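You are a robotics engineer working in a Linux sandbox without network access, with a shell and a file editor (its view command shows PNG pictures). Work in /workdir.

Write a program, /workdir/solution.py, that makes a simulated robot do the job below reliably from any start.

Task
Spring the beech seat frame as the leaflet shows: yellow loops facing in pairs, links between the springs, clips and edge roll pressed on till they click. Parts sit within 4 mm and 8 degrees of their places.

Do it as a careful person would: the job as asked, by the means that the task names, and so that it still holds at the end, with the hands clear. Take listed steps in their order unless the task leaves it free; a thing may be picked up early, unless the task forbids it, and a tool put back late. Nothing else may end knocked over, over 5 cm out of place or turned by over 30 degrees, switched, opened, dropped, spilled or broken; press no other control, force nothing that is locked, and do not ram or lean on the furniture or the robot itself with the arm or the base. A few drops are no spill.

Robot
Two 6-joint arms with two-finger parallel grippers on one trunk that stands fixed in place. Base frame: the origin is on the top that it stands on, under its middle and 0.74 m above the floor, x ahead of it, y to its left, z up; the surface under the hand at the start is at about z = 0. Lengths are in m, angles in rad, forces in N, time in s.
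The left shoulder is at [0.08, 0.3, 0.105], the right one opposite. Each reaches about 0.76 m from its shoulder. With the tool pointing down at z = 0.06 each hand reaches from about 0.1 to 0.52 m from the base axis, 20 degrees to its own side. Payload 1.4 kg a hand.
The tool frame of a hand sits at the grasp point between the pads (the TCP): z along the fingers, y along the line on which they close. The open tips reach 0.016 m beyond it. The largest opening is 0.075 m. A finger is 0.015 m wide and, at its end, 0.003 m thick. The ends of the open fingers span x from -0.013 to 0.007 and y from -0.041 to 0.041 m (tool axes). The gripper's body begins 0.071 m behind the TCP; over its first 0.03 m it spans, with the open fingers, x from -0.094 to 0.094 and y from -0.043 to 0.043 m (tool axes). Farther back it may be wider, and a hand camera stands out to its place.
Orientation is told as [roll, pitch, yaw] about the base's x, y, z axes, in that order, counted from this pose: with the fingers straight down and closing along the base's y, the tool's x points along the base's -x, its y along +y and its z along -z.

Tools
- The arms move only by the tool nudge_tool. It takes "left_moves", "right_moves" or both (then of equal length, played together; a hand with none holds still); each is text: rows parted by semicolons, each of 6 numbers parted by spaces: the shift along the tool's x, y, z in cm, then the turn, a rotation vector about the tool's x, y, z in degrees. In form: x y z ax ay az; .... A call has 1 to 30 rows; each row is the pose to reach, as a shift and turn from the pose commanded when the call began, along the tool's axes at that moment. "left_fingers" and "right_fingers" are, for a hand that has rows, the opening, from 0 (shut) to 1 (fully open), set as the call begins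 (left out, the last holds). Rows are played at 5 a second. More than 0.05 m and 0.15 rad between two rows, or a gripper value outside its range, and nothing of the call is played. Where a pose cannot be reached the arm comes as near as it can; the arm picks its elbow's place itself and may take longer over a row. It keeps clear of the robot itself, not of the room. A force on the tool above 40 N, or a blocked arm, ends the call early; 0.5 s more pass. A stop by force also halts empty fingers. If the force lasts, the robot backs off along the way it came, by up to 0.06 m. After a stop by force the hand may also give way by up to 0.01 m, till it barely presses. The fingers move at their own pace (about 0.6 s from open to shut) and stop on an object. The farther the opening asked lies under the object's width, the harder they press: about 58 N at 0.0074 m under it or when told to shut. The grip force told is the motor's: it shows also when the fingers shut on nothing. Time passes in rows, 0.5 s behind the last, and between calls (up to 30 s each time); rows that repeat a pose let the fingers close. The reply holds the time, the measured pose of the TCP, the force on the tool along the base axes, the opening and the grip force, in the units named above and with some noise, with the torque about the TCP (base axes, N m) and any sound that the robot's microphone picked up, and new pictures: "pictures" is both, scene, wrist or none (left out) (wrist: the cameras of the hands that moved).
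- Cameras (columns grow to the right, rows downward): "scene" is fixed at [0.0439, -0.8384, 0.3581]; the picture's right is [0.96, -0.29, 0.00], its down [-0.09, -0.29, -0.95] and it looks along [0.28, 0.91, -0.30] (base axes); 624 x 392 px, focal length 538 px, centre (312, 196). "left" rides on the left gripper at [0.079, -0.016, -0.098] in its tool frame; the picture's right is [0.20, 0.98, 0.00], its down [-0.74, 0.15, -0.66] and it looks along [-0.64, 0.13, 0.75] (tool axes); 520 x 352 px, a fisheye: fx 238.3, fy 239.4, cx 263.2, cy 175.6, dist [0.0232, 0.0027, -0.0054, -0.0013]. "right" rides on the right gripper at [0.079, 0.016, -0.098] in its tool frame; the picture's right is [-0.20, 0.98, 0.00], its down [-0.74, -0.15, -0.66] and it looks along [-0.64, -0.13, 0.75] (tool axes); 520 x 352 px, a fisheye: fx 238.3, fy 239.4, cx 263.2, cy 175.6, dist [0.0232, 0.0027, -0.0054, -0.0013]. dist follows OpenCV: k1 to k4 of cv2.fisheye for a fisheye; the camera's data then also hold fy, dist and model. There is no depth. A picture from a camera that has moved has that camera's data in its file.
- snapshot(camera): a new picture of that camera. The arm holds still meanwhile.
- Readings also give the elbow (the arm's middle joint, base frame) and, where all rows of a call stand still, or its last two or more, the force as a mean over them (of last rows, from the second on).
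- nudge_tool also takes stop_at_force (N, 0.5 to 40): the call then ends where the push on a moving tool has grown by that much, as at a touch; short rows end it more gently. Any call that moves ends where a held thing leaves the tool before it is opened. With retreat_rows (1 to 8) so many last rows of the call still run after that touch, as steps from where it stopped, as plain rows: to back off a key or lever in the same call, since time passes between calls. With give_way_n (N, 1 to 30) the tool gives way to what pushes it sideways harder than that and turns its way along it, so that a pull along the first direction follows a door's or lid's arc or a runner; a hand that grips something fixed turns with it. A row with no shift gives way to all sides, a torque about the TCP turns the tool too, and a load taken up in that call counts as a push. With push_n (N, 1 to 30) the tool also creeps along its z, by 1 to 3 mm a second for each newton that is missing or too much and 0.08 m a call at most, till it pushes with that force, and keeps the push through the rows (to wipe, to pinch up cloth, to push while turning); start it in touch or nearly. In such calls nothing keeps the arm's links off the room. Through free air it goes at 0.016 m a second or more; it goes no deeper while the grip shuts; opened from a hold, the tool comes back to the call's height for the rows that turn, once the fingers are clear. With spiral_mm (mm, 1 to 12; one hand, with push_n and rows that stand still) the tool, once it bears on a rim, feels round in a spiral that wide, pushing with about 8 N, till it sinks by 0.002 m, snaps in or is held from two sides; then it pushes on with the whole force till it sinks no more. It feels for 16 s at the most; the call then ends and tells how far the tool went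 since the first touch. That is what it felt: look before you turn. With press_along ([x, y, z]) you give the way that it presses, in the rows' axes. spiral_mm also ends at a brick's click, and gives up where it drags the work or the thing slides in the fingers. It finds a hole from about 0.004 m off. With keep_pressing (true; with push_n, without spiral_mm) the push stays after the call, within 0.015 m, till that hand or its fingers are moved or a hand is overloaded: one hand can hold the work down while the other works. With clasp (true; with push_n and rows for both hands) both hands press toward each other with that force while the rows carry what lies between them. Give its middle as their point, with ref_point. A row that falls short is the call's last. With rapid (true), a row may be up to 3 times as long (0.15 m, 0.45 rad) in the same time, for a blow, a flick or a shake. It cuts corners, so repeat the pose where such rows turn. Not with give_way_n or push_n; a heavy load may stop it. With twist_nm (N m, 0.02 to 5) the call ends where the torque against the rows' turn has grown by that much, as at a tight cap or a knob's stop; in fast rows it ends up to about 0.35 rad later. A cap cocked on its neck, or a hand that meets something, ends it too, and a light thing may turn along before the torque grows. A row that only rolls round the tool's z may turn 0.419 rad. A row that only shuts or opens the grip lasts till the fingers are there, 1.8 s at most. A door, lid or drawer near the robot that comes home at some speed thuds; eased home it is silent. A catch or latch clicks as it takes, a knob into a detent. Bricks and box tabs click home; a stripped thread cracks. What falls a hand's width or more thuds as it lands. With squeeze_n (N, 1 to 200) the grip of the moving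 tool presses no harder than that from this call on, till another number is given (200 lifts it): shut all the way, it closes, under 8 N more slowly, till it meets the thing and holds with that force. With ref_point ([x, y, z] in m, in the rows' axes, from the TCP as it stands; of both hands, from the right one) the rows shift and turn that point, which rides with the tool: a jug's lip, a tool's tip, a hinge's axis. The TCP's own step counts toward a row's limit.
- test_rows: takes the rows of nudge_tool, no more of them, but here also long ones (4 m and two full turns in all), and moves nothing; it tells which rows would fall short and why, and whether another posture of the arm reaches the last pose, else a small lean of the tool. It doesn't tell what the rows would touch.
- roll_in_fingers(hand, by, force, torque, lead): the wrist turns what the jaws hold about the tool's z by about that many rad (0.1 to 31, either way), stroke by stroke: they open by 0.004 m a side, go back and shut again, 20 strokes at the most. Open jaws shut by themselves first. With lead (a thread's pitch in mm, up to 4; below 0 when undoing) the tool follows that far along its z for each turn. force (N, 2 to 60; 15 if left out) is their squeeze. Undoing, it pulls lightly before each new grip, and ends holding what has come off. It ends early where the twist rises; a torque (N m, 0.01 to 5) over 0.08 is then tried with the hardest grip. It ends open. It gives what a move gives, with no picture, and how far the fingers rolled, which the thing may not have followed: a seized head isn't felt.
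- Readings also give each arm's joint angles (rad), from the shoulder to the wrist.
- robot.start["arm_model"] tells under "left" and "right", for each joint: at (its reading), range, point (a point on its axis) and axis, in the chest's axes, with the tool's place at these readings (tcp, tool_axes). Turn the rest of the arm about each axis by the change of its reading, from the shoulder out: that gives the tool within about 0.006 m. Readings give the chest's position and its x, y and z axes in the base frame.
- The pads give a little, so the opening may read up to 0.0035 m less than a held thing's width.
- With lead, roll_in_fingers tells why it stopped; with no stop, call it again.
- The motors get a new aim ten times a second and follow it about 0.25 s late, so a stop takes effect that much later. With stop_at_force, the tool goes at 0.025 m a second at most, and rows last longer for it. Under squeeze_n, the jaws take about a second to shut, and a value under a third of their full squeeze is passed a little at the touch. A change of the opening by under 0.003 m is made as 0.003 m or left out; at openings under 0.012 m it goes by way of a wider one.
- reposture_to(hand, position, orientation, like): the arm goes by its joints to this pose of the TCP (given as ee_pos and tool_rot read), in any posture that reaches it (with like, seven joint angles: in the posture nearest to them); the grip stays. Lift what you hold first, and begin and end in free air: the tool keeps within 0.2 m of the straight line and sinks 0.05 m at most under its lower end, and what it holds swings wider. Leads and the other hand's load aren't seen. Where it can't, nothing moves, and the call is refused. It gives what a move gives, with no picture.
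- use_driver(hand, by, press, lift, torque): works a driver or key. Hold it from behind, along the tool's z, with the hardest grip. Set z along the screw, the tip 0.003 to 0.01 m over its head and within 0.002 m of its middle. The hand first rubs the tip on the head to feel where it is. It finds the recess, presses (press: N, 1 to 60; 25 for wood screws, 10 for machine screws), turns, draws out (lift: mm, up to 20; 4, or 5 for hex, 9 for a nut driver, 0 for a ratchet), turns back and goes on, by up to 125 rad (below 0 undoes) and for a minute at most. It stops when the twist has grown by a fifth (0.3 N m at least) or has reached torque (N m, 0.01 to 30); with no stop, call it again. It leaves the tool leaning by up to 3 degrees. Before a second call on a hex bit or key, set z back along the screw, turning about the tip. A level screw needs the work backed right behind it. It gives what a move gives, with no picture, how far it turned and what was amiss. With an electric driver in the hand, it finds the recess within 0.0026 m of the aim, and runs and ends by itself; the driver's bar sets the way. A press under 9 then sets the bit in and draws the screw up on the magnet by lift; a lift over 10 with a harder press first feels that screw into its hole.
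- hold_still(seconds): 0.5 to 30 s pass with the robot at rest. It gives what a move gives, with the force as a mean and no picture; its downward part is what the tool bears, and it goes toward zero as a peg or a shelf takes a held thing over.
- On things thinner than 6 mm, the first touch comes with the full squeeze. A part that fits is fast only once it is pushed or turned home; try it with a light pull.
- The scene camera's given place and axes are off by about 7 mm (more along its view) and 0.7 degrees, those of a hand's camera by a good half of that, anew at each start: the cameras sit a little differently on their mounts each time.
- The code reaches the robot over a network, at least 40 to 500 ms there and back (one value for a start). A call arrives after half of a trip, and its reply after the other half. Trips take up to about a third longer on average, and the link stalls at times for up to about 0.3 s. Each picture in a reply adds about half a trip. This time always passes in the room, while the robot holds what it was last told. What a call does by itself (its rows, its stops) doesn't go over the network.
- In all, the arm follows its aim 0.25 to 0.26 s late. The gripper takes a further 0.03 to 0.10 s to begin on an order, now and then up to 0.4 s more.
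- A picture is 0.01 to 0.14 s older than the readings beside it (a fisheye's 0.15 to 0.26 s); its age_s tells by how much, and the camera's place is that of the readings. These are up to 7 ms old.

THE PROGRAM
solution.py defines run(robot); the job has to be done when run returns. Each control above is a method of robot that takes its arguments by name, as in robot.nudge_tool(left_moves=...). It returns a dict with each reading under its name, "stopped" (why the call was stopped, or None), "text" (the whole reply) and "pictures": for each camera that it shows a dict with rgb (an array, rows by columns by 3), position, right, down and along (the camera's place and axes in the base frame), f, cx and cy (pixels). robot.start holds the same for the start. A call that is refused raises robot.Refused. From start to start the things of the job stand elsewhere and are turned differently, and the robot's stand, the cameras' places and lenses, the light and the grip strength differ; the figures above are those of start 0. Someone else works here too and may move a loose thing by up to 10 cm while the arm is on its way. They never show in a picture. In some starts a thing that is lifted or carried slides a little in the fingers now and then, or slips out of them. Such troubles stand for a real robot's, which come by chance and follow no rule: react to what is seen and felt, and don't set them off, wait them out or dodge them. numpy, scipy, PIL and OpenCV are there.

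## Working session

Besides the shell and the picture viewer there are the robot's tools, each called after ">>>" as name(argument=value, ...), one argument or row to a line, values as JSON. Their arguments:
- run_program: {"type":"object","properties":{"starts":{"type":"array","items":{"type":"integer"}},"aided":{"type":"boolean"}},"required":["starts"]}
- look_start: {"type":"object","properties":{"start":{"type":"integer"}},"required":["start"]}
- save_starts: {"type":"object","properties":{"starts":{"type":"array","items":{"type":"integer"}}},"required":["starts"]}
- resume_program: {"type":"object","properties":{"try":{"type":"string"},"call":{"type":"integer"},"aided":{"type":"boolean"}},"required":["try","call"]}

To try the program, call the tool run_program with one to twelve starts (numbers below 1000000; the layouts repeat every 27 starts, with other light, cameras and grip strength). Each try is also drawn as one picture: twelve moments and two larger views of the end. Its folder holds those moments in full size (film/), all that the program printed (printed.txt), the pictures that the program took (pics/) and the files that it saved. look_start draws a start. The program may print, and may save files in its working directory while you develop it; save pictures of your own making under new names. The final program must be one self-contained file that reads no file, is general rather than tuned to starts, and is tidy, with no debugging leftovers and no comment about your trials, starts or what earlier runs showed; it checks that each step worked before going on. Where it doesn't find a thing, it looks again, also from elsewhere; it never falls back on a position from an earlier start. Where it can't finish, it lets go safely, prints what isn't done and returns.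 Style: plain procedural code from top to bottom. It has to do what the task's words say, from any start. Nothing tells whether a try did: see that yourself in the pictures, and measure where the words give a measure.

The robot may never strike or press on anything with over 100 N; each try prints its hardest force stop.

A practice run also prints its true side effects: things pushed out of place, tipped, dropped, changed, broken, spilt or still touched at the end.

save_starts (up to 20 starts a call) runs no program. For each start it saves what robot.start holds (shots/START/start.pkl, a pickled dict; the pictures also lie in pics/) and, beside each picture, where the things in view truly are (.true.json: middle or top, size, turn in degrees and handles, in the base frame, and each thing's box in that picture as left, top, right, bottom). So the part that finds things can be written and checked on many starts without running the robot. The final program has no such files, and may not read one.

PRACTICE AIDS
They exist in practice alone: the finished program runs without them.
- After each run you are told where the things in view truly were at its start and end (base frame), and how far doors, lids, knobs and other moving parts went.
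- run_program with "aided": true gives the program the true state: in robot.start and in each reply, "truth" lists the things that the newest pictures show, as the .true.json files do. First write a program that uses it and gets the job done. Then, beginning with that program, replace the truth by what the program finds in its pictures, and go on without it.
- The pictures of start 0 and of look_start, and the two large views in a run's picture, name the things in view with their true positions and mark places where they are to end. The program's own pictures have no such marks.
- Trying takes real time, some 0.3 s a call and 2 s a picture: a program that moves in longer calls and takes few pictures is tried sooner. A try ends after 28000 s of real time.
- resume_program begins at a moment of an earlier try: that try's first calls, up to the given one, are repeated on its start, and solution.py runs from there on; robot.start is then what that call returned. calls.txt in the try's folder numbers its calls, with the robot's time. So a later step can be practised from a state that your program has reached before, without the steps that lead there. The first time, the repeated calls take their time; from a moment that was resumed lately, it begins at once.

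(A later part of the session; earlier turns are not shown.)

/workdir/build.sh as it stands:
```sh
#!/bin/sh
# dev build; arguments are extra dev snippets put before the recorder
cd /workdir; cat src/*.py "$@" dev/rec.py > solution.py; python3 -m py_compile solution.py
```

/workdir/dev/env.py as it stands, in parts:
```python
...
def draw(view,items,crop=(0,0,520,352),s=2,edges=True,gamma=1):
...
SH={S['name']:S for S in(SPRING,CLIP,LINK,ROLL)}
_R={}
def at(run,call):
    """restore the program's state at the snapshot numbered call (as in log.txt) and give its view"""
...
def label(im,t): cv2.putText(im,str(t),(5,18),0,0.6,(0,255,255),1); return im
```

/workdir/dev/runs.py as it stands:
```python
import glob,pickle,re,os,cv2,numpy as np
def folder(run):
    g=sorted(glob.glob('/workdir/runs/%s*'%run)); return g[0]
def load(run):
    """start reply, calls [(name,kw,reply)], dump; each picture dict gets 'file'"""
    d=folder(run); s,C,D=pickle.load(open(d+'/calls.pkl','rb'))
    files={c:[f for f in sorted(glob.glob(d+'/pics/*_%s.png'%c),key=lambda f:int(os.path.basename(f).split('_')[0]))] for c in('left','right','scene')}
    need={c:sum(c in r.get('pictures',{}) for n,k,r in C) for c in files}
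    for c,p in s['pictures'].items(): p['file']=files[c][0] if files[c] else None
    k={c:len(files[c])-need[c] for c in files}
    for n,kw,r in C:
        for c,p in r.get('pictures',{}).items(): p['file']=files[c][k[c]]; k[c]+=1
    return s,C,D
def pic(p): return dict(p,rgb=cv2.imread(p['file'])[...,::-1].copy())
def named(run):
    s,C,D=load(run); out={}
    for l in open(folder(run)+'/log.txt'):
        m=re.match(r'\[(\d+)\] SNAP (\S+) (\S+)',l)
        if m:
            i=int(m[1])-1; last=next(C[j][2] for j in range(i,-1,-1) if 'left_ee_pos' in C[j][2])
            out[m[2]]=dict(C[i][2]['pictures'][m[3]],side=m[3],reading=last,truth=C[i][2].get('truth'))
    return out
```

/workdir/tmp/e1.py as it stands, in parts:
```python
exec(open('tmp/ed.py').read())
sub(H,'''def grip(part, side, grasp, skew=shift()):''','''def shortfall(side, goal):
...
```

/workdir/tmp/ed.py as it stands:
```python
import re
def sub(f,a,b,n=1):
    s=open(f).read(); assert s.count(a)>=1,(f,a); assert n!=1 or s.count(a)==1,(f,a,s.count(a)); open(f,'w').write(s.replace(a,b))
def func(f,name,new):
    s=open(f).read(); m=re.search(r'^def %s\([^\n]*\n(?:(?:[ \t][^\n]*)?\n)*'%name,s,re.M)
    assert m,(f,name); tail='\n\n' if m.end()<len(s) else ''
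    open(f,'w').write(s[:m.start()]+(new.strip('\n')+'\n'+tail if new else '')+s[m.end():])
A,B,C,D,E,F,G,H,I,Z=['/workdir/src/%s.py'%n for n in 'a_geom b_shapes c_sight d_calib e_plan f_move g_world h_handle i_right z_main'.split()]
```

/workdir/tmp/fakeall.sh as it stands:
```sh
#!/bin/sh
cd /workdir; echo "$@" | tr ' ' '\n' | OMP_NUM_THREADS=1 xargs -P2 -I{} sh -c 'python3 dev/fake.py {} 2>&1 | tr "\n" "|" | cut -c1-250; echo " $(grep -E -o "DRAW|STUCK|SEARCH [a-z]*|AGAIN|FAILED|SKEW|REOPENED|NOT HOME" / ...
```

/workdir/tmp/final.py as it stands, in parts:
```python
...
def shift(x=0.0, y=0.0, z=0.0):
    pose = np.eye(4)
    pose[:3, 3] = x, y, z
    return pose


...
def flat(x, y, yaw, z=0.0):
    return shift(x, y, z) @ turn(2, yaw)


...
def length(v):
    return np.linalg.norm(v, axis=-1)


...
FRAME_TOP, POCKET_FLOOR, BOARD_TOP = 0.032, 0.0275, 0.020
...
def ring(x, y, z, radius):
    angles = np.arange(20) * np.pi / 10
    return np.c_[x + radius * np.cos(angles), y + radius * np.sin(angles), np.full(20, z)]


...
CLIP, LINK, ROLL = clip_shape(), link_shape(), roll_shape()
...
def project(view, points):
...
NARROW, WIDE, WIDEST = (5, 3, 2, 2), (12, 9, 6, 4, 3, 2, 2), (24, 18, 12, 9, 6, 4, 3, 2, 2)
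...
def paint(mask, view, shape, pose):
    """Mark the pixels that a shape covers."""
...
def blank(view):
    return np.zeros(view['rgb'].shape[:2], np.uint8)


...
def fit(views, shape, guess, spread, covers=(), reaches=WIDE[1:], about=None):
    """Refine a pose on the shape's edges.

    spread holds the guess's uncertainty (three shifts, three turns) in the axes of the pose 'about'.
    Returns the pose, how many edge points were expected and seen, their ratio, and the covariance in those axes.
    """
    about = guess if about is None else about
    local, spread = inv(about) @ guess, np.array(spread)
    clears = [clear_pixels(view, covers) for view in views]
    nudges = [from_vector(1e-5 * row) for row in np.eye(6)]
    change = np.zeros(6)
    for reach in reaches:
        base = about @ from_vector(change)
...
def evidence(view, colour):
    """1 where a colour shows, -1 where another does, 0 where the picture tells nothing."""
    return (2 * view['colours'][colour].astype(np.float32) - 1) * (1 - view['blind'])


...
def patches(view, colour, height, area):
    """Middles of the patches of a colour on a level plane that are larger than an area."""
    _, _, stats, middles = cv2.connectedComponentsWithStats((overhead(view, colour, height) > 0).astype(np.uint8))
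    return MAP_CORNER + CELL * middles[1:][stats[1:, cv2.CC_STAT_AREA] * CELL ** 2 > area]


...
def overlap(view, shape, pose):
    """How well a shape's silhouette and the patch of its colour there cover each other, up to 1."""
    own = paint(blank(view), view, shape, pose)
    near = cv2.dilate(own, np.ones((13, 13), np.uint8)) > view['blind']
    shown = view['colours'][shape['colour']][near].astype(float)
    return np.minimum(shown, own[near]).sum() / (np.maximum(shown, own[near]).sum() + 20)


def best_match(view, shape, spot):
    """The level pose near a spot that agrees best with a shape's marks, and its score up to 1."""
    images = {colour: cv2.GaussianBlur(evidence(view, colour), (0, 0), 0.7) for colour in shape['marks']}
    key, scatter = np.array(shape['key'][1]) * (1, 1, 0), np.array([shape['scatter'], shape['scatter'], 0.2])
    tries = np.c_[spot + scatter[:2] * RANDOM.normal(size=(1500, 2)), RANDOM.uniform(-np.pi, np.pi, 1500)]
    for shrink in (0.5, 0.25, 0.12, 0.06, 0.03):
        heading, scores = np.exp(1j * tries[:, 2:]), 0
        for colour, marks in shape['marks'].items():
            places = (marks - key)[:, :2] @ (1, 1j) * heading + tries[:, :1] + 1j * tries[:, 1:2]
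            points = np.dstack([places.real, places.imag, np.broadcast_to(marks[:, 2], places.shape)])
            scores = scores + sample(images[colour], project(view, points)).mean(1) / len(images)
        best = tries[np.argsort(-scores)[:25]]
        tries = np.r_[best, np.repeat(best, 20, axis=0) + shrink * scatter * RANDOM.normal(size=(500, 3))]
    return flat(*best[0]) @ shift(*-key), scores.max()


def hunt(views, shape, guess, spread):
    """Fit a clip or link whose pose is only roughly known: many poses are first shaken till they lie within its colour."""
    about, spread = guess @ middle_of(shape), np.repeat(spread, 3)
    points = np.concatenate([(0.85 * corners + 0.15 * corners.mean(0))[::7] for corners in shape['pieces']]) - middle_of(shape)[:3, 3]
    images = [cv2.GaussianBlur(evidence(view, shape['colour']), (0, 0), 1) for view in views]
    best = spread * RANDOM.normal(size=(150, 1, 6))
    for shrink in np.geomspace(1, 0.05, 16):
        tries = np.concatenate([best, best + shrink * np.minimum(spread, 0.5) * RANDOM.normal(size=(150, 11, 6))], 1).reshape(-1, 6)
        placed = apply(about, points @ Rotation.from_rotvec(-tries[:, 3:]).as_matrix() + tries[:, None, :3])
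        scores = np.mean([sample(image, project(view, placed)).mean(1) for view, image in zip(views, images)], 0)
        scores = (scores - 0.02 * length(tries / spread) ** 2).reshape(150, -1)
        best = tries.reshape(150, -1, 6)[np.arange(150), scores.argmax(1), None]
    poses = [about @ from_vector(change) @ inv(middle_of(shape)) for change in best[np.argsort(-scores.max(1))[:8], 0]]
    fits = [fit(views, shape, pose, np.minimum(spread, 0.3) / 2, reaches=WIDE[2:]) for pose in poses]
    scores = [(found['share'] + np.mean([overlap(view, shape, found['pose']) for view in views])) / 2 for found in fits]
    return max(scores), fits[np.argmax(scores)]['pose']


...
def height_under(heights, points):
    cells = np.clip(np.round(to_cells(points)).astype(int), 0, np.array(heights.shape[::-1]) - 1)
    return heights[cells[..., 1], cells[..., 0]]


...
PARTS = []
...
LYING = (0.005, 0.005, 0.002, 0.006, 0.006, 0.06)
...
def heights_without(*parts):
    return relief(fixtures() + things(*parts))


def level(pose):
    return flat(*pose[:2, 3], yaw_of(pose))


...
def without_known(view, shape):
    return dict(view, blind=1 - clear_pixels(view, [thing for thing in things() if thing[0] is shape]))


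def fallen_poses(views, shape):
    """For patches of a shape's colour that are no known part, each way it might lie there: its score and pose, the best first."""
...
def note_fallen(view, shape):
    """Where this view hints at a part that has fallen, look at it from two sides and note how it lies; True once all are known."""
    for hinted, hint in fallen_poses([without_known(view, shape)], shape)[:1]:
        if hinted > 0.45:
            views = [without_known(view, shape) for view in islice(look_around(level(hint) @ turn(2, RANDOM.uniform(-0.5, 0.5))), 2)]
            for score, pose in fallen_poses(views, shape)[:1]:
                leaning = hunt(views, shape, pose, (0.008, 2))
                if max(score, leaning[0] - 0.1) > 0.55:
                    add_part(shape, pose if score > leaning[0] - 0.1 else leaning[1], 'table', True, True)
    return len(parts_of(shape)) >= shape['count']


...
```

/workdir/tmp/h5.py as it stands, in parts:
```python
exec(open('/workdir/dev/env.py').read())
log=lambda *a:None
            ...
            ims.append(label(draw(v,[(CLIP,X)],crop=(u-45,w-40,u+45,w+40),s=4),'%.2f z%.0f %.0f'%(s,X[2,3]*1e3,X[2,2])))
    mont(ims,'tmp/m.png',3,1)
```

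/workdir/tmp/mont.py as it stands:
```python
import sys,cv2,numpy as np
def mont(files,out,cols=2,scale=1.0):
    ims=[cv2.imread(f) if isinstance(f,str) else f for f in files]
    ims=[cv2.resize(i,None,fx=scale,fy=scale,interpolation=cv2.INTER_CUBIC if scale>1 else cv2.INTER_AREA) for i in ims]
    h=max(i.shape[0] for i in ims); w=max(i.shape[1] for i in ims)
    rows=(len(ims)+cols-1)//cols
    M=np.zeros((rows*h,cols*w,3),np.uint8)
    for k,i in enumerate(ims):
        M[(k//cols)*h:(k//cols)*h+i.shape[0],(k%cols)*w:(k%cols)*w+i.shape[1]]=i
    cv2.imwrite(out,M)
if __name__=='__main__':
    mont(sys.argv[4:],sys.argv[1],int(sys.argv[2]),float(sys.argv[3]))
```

```bash
cd /workdir; cat > tmp/h6.py <<'EOF'
exec(open('/workdir/dev/env.py').read())
log=lambda *a:None
def juts(view,shape,pose):
    body=paint(blank(view),view,dict(pieces=shape['pieces'][:1]),pose)
    own=paint(blank(view),view,shape,pose)>cv2.dilate(body,np.ones((3,3),np.uint8))
    own&=view['blind']==0
    return own.sum(), view['colours'][shape['colour']][own].astype(float).sum()
def fp(views,shape):
    ground, finds = heights_without(*PARTS), []
    for view, (n,lying), top in product(views, enumerate(shape['lies']), (0, BOARD_TOP, FRAME_TOP)):
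        for spot in patches(view, shape['colour'], top + lying['middle'], 0.0002) if top >= lying['sunk'] else ():
            if length(spot - view['camera'][:2, 3]) < 0.3 and np.abs(height_under(ground, ring(*spot, 0, 0.006)) - top).min() < 0.001:
                pose = max((flat(*spot, yaw, top) for yaw in np.arange(24) * np.pi / 12), key=lambda pose: overlap(view, lying, pose))
                fits = [fit([other], lying, pose, (*LYING[:5], 0.15), reaches=WIDE[2:]) for other in views]
                det=[(round(overlap(o,lying,f['pose']),2),int(f['seen']),f['expected'],*np.round(juts(o,lying,f['pose'])).astype(int).tolist()) for o,f in zip(views,fits)]
                scores = [overlap(other, lying, found['pose']) + found['share'] for other, found in zip(views, fits)]
                finds.append((np.mean(scores)/2,n,top,det,[f['pose']@lying['lie'] for f in fits]))
    return sorted(finds,key=lambda f:-f[0])
ims=[]
for a in sys.argv[1:]:
    run,c=a.split(':'); c=int(c); print('==',a)
    v2=at(run,c); s,C,D=_R[run]; prev=[x[0] for x in D['views'] if x[0]<v2['call']][-1]
    v1=at(run,prev); v2=at(run,c)
    vs=[without_known(v,CLIP) for v in (v1,v2)]
    F=fp(vs,CLIP); seen=set()
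    for f in F:
        if (f[1],f[2]) not in seen and f[0]>F[0][0]-0.3: seen.add((f[1],f[2])); print('  %.2f'%f[0],['up','side','down','sunk'][f[1]],f[2],[tuple(map(float,d)) for d in f[3]])
    for v,X in zip(vs,F[0][4]):
        u,w=project(v,X[:3,3]).astype(int); u=int(np.clip(u,35,485)); w=int(np.clip(w,32,320))
        ims.append(label(draw(v,[],crop=(u-35,w-32,u+35,w+32),s=3),a[4:]))
mont(ims,'tmp/m.png',6,1)
EOF
python3 tmp/h6.py 055_start215:142 053_start1:193 053_start13:179 053_start17:162 053_start17:266 053_start17:325 053_start17:331 053_start9:204 053_start13:320 053_start22:208 053_start4:447 053_start4:456
```

```text
== 055_start215:142
  0.73 down 0.02 [(0.71, 31.0, 39.0, 37.0, 2.0), (0.49, 11.0, 12.0, 0.0, 0.0)]
  0.63 sunk 0.02 [(0.76, 32.0, 36.0, 0.0, 0.0), (0.57, 4.0, 13.0, 0.0, 0.0)]
  0.55 side 0.02 [(0.68, 27.0, 44.0, 67.0, 2.0), (0.41, 8.0, 16.0, 40.0, 0.0)]
== 053_start1:193
  0.83 down 0 [(0.81, 25.0, 36.0, 15.0, 6.0), (0.82, 33.0, 33.0, 15.0, 11.0)]
  0.59 side 0 [(0.77, 19.0, 40.0, 40.0, 6.0), (0.64, 21.0, 45.0, 99.0, 6.0)]
== 053_start13:179
  0.90 down 0 [(0.83, 34.0, 37.0, 23.0, 21.0), (0.88, 33.0, 34.0, 17.0, 14.0)]
  0.66 side 0 [(0.78, 28.0, 39.0, 39.0, 15.0), (0.66, 21.0, 44.0, 104.0, 12.0)]
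  0.64 up 0 [(0.7, 19.0, 35.0, 9.0, 0.0), (0.78, 19.0, 35.0, 13.0, 0.0)]
== 053_start17:162
  0.92 down 0 [(0.88, 33.0, 36.0, 21.0, 16.0), (0.89, 33.0, 33.0, 22.0, 17.0)]
  0.67 side 0 [(0.82, 31.0, 39.0, 44.0, 17.0), (0.66, 19.0, 45.0, 99.0, 3.0)]
  0.63 up 0 [(0.72, 13.0, 37.0, 9.0, 4.0), (0.8, 22.0, 34.0, 9.0, 0.0)]
== 053_start17:266
  0.85 down 0.032 [(0.83, 35.0, 37.0, 27.0, 26.0), (0.77, 17.0, 20.0, 6.0, 5.0)]
  0.81 sunk 0.032 [(0.75, 29.0, 33.0, 0.0, 0.0), (0.77, 15.0, 18.0, 0.0, 0.0)]
  0.57 side 0.032 [(0.66, 16.0, 41.0, 94.0, 1.0), (0.69, 14.0, 25.0, 30.0, 1.0)]
== 053_start17:325
  0.81 down 0.032 [(0.74, 28.0, 35.0, 35.0, 33.0), (0.81, 20.0, 22.0, 31.0, 7.0)]
  0.77 sunk 0.032 [(0.66, 19.0, 30.0, 0.0, 0.0), (0.83, 20.0, 21.0, 0.0, 0.0)]
  0.57 side 0.032 [(0.61, 14.0, 37.0, 59.0, 0.0), (0.69, 17.0, 29.0, 69.0, 12.0)]
  0.55 up 0.032 [(0.41, 7.0, 32.0, 22.0, 11.0), (0.8, 18.0, 23.0, 18.0, 0.0)]
== 053_start17:331
  0.78 sunk 0.032 [(0.67, 24.0, 31.0, 0.0, 0.0), (0.78, 19.0, 21.0, 0.0, 0.0)]
  0.77 down 0.032 [(0.76, 31.0, 36.0, 43.0, 42.0), (0.79, 15.0, 22.0, 8.0, 3.0)]
  0.59 side 0.032 [(0.75, 24.0, 35.0, 38.0, 37.0), (0.62, 10.0, 35.0, 110.0, 17.0)]
== 053_start9:204
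  0.90 up 0.02 [(0.84, 22.0, 24.0, 18.0, 12.0), (0.85, 36.0, 36.0, 15.0, 10.0)]
== 053_start13:320
  0.85 sunk 0.02 [(0.75, 32.0, 35.0, 0.0, 0.0), (0.75, 33.0, 34.0, 0.0, 0.0)]
  0.76 down 0.02 [(0.72, 30.0, 40.0, 25.0, 0.0), (0.71, 33.0, 39.0, 19.0, 0.0)]
  0.68 side 0 [(0.6, 9.0, 12.0, 0.0, 0.0), (0.71, 14.0, 21.0, 27.0, 21.0)]
  0.65 up 0 [(0.7, 12.0, 20.0, 18.0, 3.0), (0.75, 13.0, 24.0, 1.0, 0.0)]
  0.64 down 0 [(0.61, 8.0, 11.0, 0.0, 0.0), (0.71, 13.0, 25.0, 17.0, 1.0)]
  0.59 side 0.02 [(0.65, 26.0, 44.0, 78.0, 0.0), (0.62, 22.0, 45.0, 77.0, 0.0)]
== 053_start22:208
  0.85 up 0 [(0.83, 32.0, 38.0, 14.0, 2.0), (0.83, 31.0, 34.0, 12.0, 1.0)]
== 053_start4:447
  0.87 up 0 [(0.87, 35.0, 37.0, 16.0, 12.0), (0.85, 27.0, 34.0, 13.0, 8.0)]
== 053_start4:456
  0.62 sunk 0.032 [(0.64, 13.0, 18.0, 0.0, 0.0), (0.61, 17.0, 34.0, 0.0, 0.0)]
  0.59 side 0.032 [(0.62, 14.0, 19.0, 4.0, 0.0), (0.59, 15.0, 35.0, 77.0, 66.0)]
  0.58 up 0.032 [(0.62, 9.0, 22.0, 26.0, 19.0), (0.66, 23.0, 35.0, 25.0, 20.0)]
  0.55 down 0.032 [(0.64, 11.0, 20.0, 25.0, 17.0), (0.62, 14.0, 37.0, 31.0, 23.0)]
  0.33 side 0 [(0.27, 11.0, 33.0, 76.0, 42.0), (0.23, 5.0, 10.0, 0.0, 0.0)]
```

```bash
cd /workdir; cat > tmp/h7.py <<'EOF'
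exec(open('/workdir/dev/env.py').read())
import re
log=lambda *a:None
for run in sys.argv[1:]:
    for l in open(f'/workdir/runs/{run}/log.txt'):
        m=re.match(r'\[(\d+)\] FALLEN (\w+) ',l)
        if not m: continue
        c=int(m[1]); shape=SH[m[2]]
        v2=at(run,c); s,C,D=_R[run]; prev=[x[0] for x in D['views'] if x[0]<v2['call']][-1]
        v1=at(run,prev); v2=at(run,c)
        vs=[without_known(v,shape) for v in (v1,v2)]
        RANDOM=np.random.default_rng(0)
        for score,pose in fallen_poses(vs,shape)[:1]:
            le=hunt(vs,shape,pose,(0.008,2))
            X=pose if score>le[0]-0.1 else le[1]
            print(run,c,shape['name'],'%.2f %.2f'%(score,le[0]),'TAKE' if max(score,le[0]-0.1)>0.55 else '----','flat' if X is pose else 'lean',(X[:3,3]*1e3).round(),X[2,:3].round(1),flush=True)
EOF
R=$(grep -l FALLEN runs/05[2-5]*/log.txt | cut -d/ -f2); echo $R
rm -rf tmp/src_v15b; (python3 tmp/h7.py $R > tmp/h7_old.txt 2>&1 &) ; sleep 8
python3 - <<'EOF'
exec(open('tmp/ed.py').read())
sub(C,'''def best_match(view, shape, spot):''','''def likeness(views, shape, fits):
    """How well a shape's fits, one for each view, agree with these views, up to about 1.

    It counts for much whether the pins or feet show where they jut out from the body.
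    """
    body, juts = dict(pieces=shape['pieces'][:1]), []
    for view, found in zip(views, fits):
        behind = cv2.dilate(paint(blank(view), view, body, found['pose']), np.ones((3, 3), np.uint8)) | view['blind']
        juts += list(evidence(view, shape['colour'])[paint(blank(view), view, shape, found['pose']) > behind])
    share = sum(found['seen'] for found in fits) / (sum(found['expected'] for found in fits) + 1)
    cover = np.mean([overlap(view, shape, found['pose']) for view, found in zip(views, fits)])
    return (share + cover) / 2 + 0.2 * sum(juts) / (len(juts) + 10)


def best_match(view, shape, spot):''')
sub(C,'''    scores = [(found['share'] + np.mean([overlap(view, shape, found['pose']) for view in views])) / 2 for found in fits]
''','''    scores = [likeness(views, shape, [found] * len(views)) for found in fits]
''')
sub(G,'''                scores = [overlap(other, lying, found['pose']) + found['share'] for other, found in zip(views, fits)]
                finds.append((np.mean(scores) / 2, shift(z=top) @ level(fits[np.argmax(scores)]['pose']) @ lying['lie']))
''','''                finds.append((likeness(views, lying, fits), shift(z=top) @ level(max(fits, key=worth)['pose']) @ lying['lie']))
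''')
EOF
python3 tmp/h7.py $R > tmp/h7_new.txt 2>&1; sleep 5; paste -d'\n' tmp/h7_old.txt <(cut -d' ' -f3- tmp/h7_new.txt | sed 's/^/               /') | cut -c1-110
```

```text
052_start0 052_start11 052_start3 052_start7 053_start1 053_start13 053_start17 053_start22 053_start4 053_start9 055_start215
052_start0 56 clip 0.92 0.88 TAKE flat [ 506. -290.    8.] [0. 1. 0.]
               clip 1.08 1.06 TAKE flat [ 506. -292.    8.] [0. 1. 0.]
052_start0 125 link 0.87 0.88 TAKE flat [ 526. -267.    9.] [0. 1. 0.]
               link 0.98 0.99 TAKE flat [ 526. -267.    9.] [0. 1. 0.]
052_start0 189 clip 0.91 0.91 TAKE flat [ 436. -281.    8.] [0. 1. 0.]
               clip 1.08 1.09 TAKE flat [ 436. -281.    8.] [0. 1. 0.]
052_start11 56 clip 0.88 0.65 TAKE flat [ 400. -464.    8.] [0. 1. 0.]
               clip 1.03 0.79 TAKE flat [ 400. -464.    8.] [0. 1. 0.]
052_start11 123 link 0.88 0.91 TAKE flat [ 519. -396.    9.] [0. 1. 0.]
               link 0.98 1.01 TAKE flat [ 519. -396.    9.] [0. 1. 0.]
052_start11 182 clip 0.92 0.90 TAKE flat [ 380. -324.    8.] [0. 1. 0.]
               clip 1.07 1.06 TAKE flat [ 380. -324.    8.] [0. 1. 0.]
052_start3 55 clip 0.90 0.70 TAKE flat [ 293. -369.    8.] [0. 1. 0.]
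               clip 1.05 0.78 TAKE flat [ 293. -369.    8.] [0. 1. 0.]
052_start3 112 link 0.91 0.91 TAKE flat [ 387. -300.    9.] [0. 1. 0.]
               link 1.03 1.04 TAKE flat [ 387. -300.    9.] [0. 1. 0.]
052_start3 161 clip 0.93 0.93 TAKE flat [ 421. -455.    8.] [0. 1. 0.]
               clip 1.06 1.04 TAKE flat [ 420. -452.    8.] [0. 1. 0.]
052_start7 55 clip 0.89 0.89 TAKE flat [ 368. -235.    8.] [0. 1. 0.]
               clip 1.06 1.06 TAKE flat [ 368. -235.    8.] [0. 1. 0.]
052_start7 111 link 0.93 0.93 TAKE flat [395. -68.   9.] [0. 1. 0.]
               link 1.06 1.05 TAKE flat [395. -67.   9.] [0. 1. 0.]
052_start7 163 clip 0.91 0.90 TAKE flat [ 355. -251.    8.] [0. 1. 0.]
               clip 1.07 1.06 TAKE flat [ 355. -251.    8.] [0. 1. 0.]
053_start1 193 clip 0.83 0.80 TAKE flat [ 344. -117.   12.] [ 0.  0. -1.]
               clip 0.85 0.84 TAKE flat [ 344. -117.   12.] [ 0.  0. -1.]
053_start1 299 clip 0.72 0.72 TAKE flat [357. 285.   8.] [0. 1. 0.]
               clip 0.82 0.83 TAKE flat [357. 285.   8.] [0. 1. 0.]
053_start1 359 clip 0.52 0.73 TAKE lean [357. 284.   9.] [ 0.   1.  -0.1]
               clip 0.55 0.89 TAKE lean [357. 284.   9.] [ 0.   1.  -0.1]
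053_start1 367 clip 0.45 0.72 TAKE lean [356. 285.   9.] [-0.   1.   0.1]
               clip 0.54 0.88 TAKE lean [356. 285.   9.] [-0.   1.   0.1]
053_start13 179 clip 0.90 0.89 TAKE flat [277. -37.  12.] [ 0.  0. -1.]
               clip 1.01 0.98 TAKE flat [277. -37.  12.] [ 0.  0. -1.]
053_start13 320 clip 0.85 0.78 TAKE flat [ 367. -248.   20.] [0. 0. 1.]
               clip 0.84 0.65 TAKE flat [ 367. -248.   20.] [0. 0. 1.]
053_start13 463 link 0.49 0.90 TAKE lean [288. -48.  14.] [0.5 0.1 0.9]
               link 0.56 0.92 TAKE lean [278. -55.  28.] [ 0.5  0.8 -0.4]
053_start13 471 link 0.68 0.83 TAKE lean [280. -59.  35.] [ 0.5  0.5 -0.7]
               link 0.79 0.91 TAKE lean [280. -51.  21.] [0.5 0.9 0.1]
053_start13 479 link 0.67 0.82 TAKE lean [293. -49.  14.] [ 0.5 -0.2  0.8]
               link 0.74 0.92 TAKE lean [293. -49.  14.] [ 0.5 -0.2  0.8]
053_start17 162 clip 0.92 0.91 TAKE flat [317. -68.  12.] [ 0.  0. -1.]
               clip 1.01 0.98 TAKE flat [317. -68.  12.] [ 0.  0. -1.]
053_start17 266 clip 0.85 0.87 TAKE flat [309.  75.  44.] [ 0.  0. -1.]
               clip 0.98 1.00 TAKE flat [309.  75.  44.] [ 0.  0. -1.]
053_start17 325 clip 0.81 0.80 TAKE flat [309.  75.  44.] [ 0.  0. -1.]
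               clip 0.86 0.77 TAKE flat [309.  76.  44.] [ 0.  0. -1.]
053_start17 331 clip 0.78 0.67 TAKE flat [310.  75.  32.] [0. 0. 1.]
               clip 0.90 0.92 TAKE flat [309.  76.  44.] [ 0.  0. -1.]
053_start22 148 clip 0.31 0.44 ---- lean [428.  15.  29.] [ 0.4  0.7 -0.6]
               clip 0.34 0.27 ---- flat [448. 133.   8.] [0. 1. 0.]
053_start22 154 clip 0.54 0.60 ---- flat [356. 108.  12.] [ 0.  0. -1.]
               clip 0.48 0.71 TAKE lean [352. 109.   0.] [ 0.8 -0.6  0.2]
053_start22 208 clip 0.85 0.86 TAKE flat [ 314. -160.   14.] [0. 0. 1.]
               clip 0.74 0.77 TAKE flat [ 314. -160.   14.] [0. 0. 1.]
053_start22 285 clip 0.58 0.83 TAKE lean [355. 114.   7.] [ 0.  1. -0.]
               clip 0.75 0.99 TAKE lean [355. 114.   7.] [ 0.  1. -0.]
053_start22 293 clip 0.28 0.42 ---- lean [357. 112.   3.] [-0.3 -0.4 -0.9]
               clip 0.33 0.56 ---- lean [352. 113.  13.] [-0.4  0.4 -0.8]
053_start22 299 clip 0.47 0.39 ---- flat [641. 149.   8.] [0. 1. 0.]
               clip 0.47 0.34 ---- flat [631. 166.  14.] [0. 0. 1.]
053_start22 305 clip 0.34 0.40 ---- flat [280.  74.   8.] [0. 1. 0.]
               clip 0.36 0.71 TAKE lean [358. 108.   9.] [ 0.1 -0.7  0.7]
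053_start22 313 clip 0.36 0.64 ---- lean [358. 106.   3.] [ 0.1 -0.5  0.9]
               clip 0.48 0.63 ---- lean [358. 109.   3.] [-0.3  0.3  0.9]
053_start4 195 clip 0.86 0.87 TAKE flat [ 321. -158.    8.] [0. 1. 0.]
               clip 1.04 1.05 TAKE flat [ 321. -158.    8.] [0. 1. 0.]
053_start4 306 clip 0.32 0.50 ---- lean [383. 233.  33.] [ 0.8 -0.4 -0.4]
               clip 0.39 0.48 ---- flat [365.  43.   8.] [0. 1. 0.]
053_start4 312 clip 0.44 0.49 ---- flat [525. 173.  12.] [ 0.  0. -1.]
               clip 0.40 0.49 ---- flat [379. 212.   8.] [0. 1. 0.]
053_start4 318 clip 0.36 0.39 ---- flat [504. 191.  14.] [0. 0. 1.]
               clip 0.35 0.30 ---- flat [489.  45.  12.] [ 0.  0. -1.]
053_start4 326 clip 0.34 0.39 ---- flat [427.  45.  14.] [0. 0. 1.]
               clip 0.31 0.40 ---- flat [439. 212.   8.] [0. 1. 0.]
053_start4 447 clip 0.87 0.87 TAKE flat [388. -57.  14.] [0. 0. 1.]
               clip 0.92 0.90 TAKE flat [388. -57.  14.] [0. 0. 1.]
053_start4 456 clip 0.62 0.76 TAKE lean [386. 227.  38.] [0.1 0.8 0.5]
               clip 0.69 0.87 TAKE lean [387. 227.  38.] [0.1 0.8 0.6]
053_start4 533 clip 0.65 0.74 TAKE flat [384. 229.  40.] [0. 1. 0.]
               clip 0.69 0.91 TAKE lean [387. 227.  37.] [0.1 0.8 0.6]
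053_start4 551 clip 0.60 0.70 TAKE lean [374. 216.  35.] [0.  0.4 0.9]
               clip 0.65 0.83 TAKE lean [374. 216.  35.] [0.  0.4 0.9]
053_start4 569 clip 0.87 0.87 TAKE flat [301. 522.   8.] [0. 1. 0.]
               clip 1.02 1.02 TAKE flat [301. 522.   8.] [0. 1. 0.]
053_start4 671 link 0.51 0.94 TAKE lean [242. -50.  20.] [ 0.7 -0.5  0.6]
               link 0.43 0.94 TAKE lean [242. -50.  20.] [ 0.7 -0.5  0.5]
053_start4 708 link 0.94 0.74 TAKE flat [ 339. -210.    9.] [0. 1. 0.]
               link 1.04 0.85 TAKE flat [ 339. -210.    9.] [0. 1. 0.]
053_start9 154 clip 0.44 0.74 TAKE lean [ 386. -291.   16.] [ 1. -0.  0.]
               clip 0.45 0.87 TAKE lean [ 386. -291.   16.] [-1.  0.  0.]
053_start9 204 clip 0.90 0.89 TAKE flat [ 281. -477.   34.] [0. 0. 1.]
               clip 0.95 0.93 TAKE flat [ 281. -477.   34.] [0. 0. 1.]
053_start9 274 clip 0.46 0.77 TAKE lean [ 387. -291.   16.] [ 1. -0.  0.]
               clip 0.52 0.89 TAKE lean [ 387. -291.   16.] [ 1. -0.  0.]
053_start9 282 clip 0.31 0.38 ---- flat [ 328. -300.   14.] [0. 0. 1.]
               clip 0.52 0.56 ---- flat [ 388. -295.   14.] [0. 0. 1.]
053_start9 290 clip 0.30 0.38 ---- flat [ 474. -261.   12.] [ 0.  0. -1.]
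               clip 0.30 0.40 ---- flat [437. -87.   8.] [0. 1. 0.]
053_start9 296 clip 0.32 0.66 TAKE lean [ 387. -291.   16.] [1. 0. 0.]
               clip 0.32 0.80 TAKE lean [ 387. -291.   16.] [1. 0. 0.]
055_start215 142 clip 0.73 0.70 TAKE flat [ 254. -292.   32.] [ 0.  0. -1.]
               clip 0.69 0.72 TAKE flat [ 254. -292.   20.] [0. 0. 1.]
055_start215 220 clip 0.46 0.54 ---- flat [214. 156.  46.] [0. 0. 1.]
               clip 0.48 0.56 ---- flat [214. 156.  46.] [0. 0. 1.]
055_start215 226 clip 0.37 0.48 ---- lean [222. 160.  37.] [1.  0.1 0.3]
               clip 0.45 0.70 TAKE lean [ 92. 215.   3.] [-0.1  1.   0.1]
```

```bash
cd /workdir; python3 - <<'EOF'
exec(open('tmp/ed.py').read())
sub(G,"if max(score, leaning[0] - 0.1) > 0.55:","if max(score, leaning[0] - 0.1) > 0.62:")
EOF
./build.sh; sh tmp/fakeall.sh 0 6 2>&1 | tail -5; rm -rf tmp/src_v16; cp -r src tmp/src_v16
./build.sh
```

```text
layout 0 in place 17 of 17; picks 18 calls 357 pics 90 sim 829 s, cpu 51 s|	 
layout 6 in place 17 of 17; picks 20 calls 401 pics 98 sim 938 s, cpu 60 s|	  1 DRAW,
```

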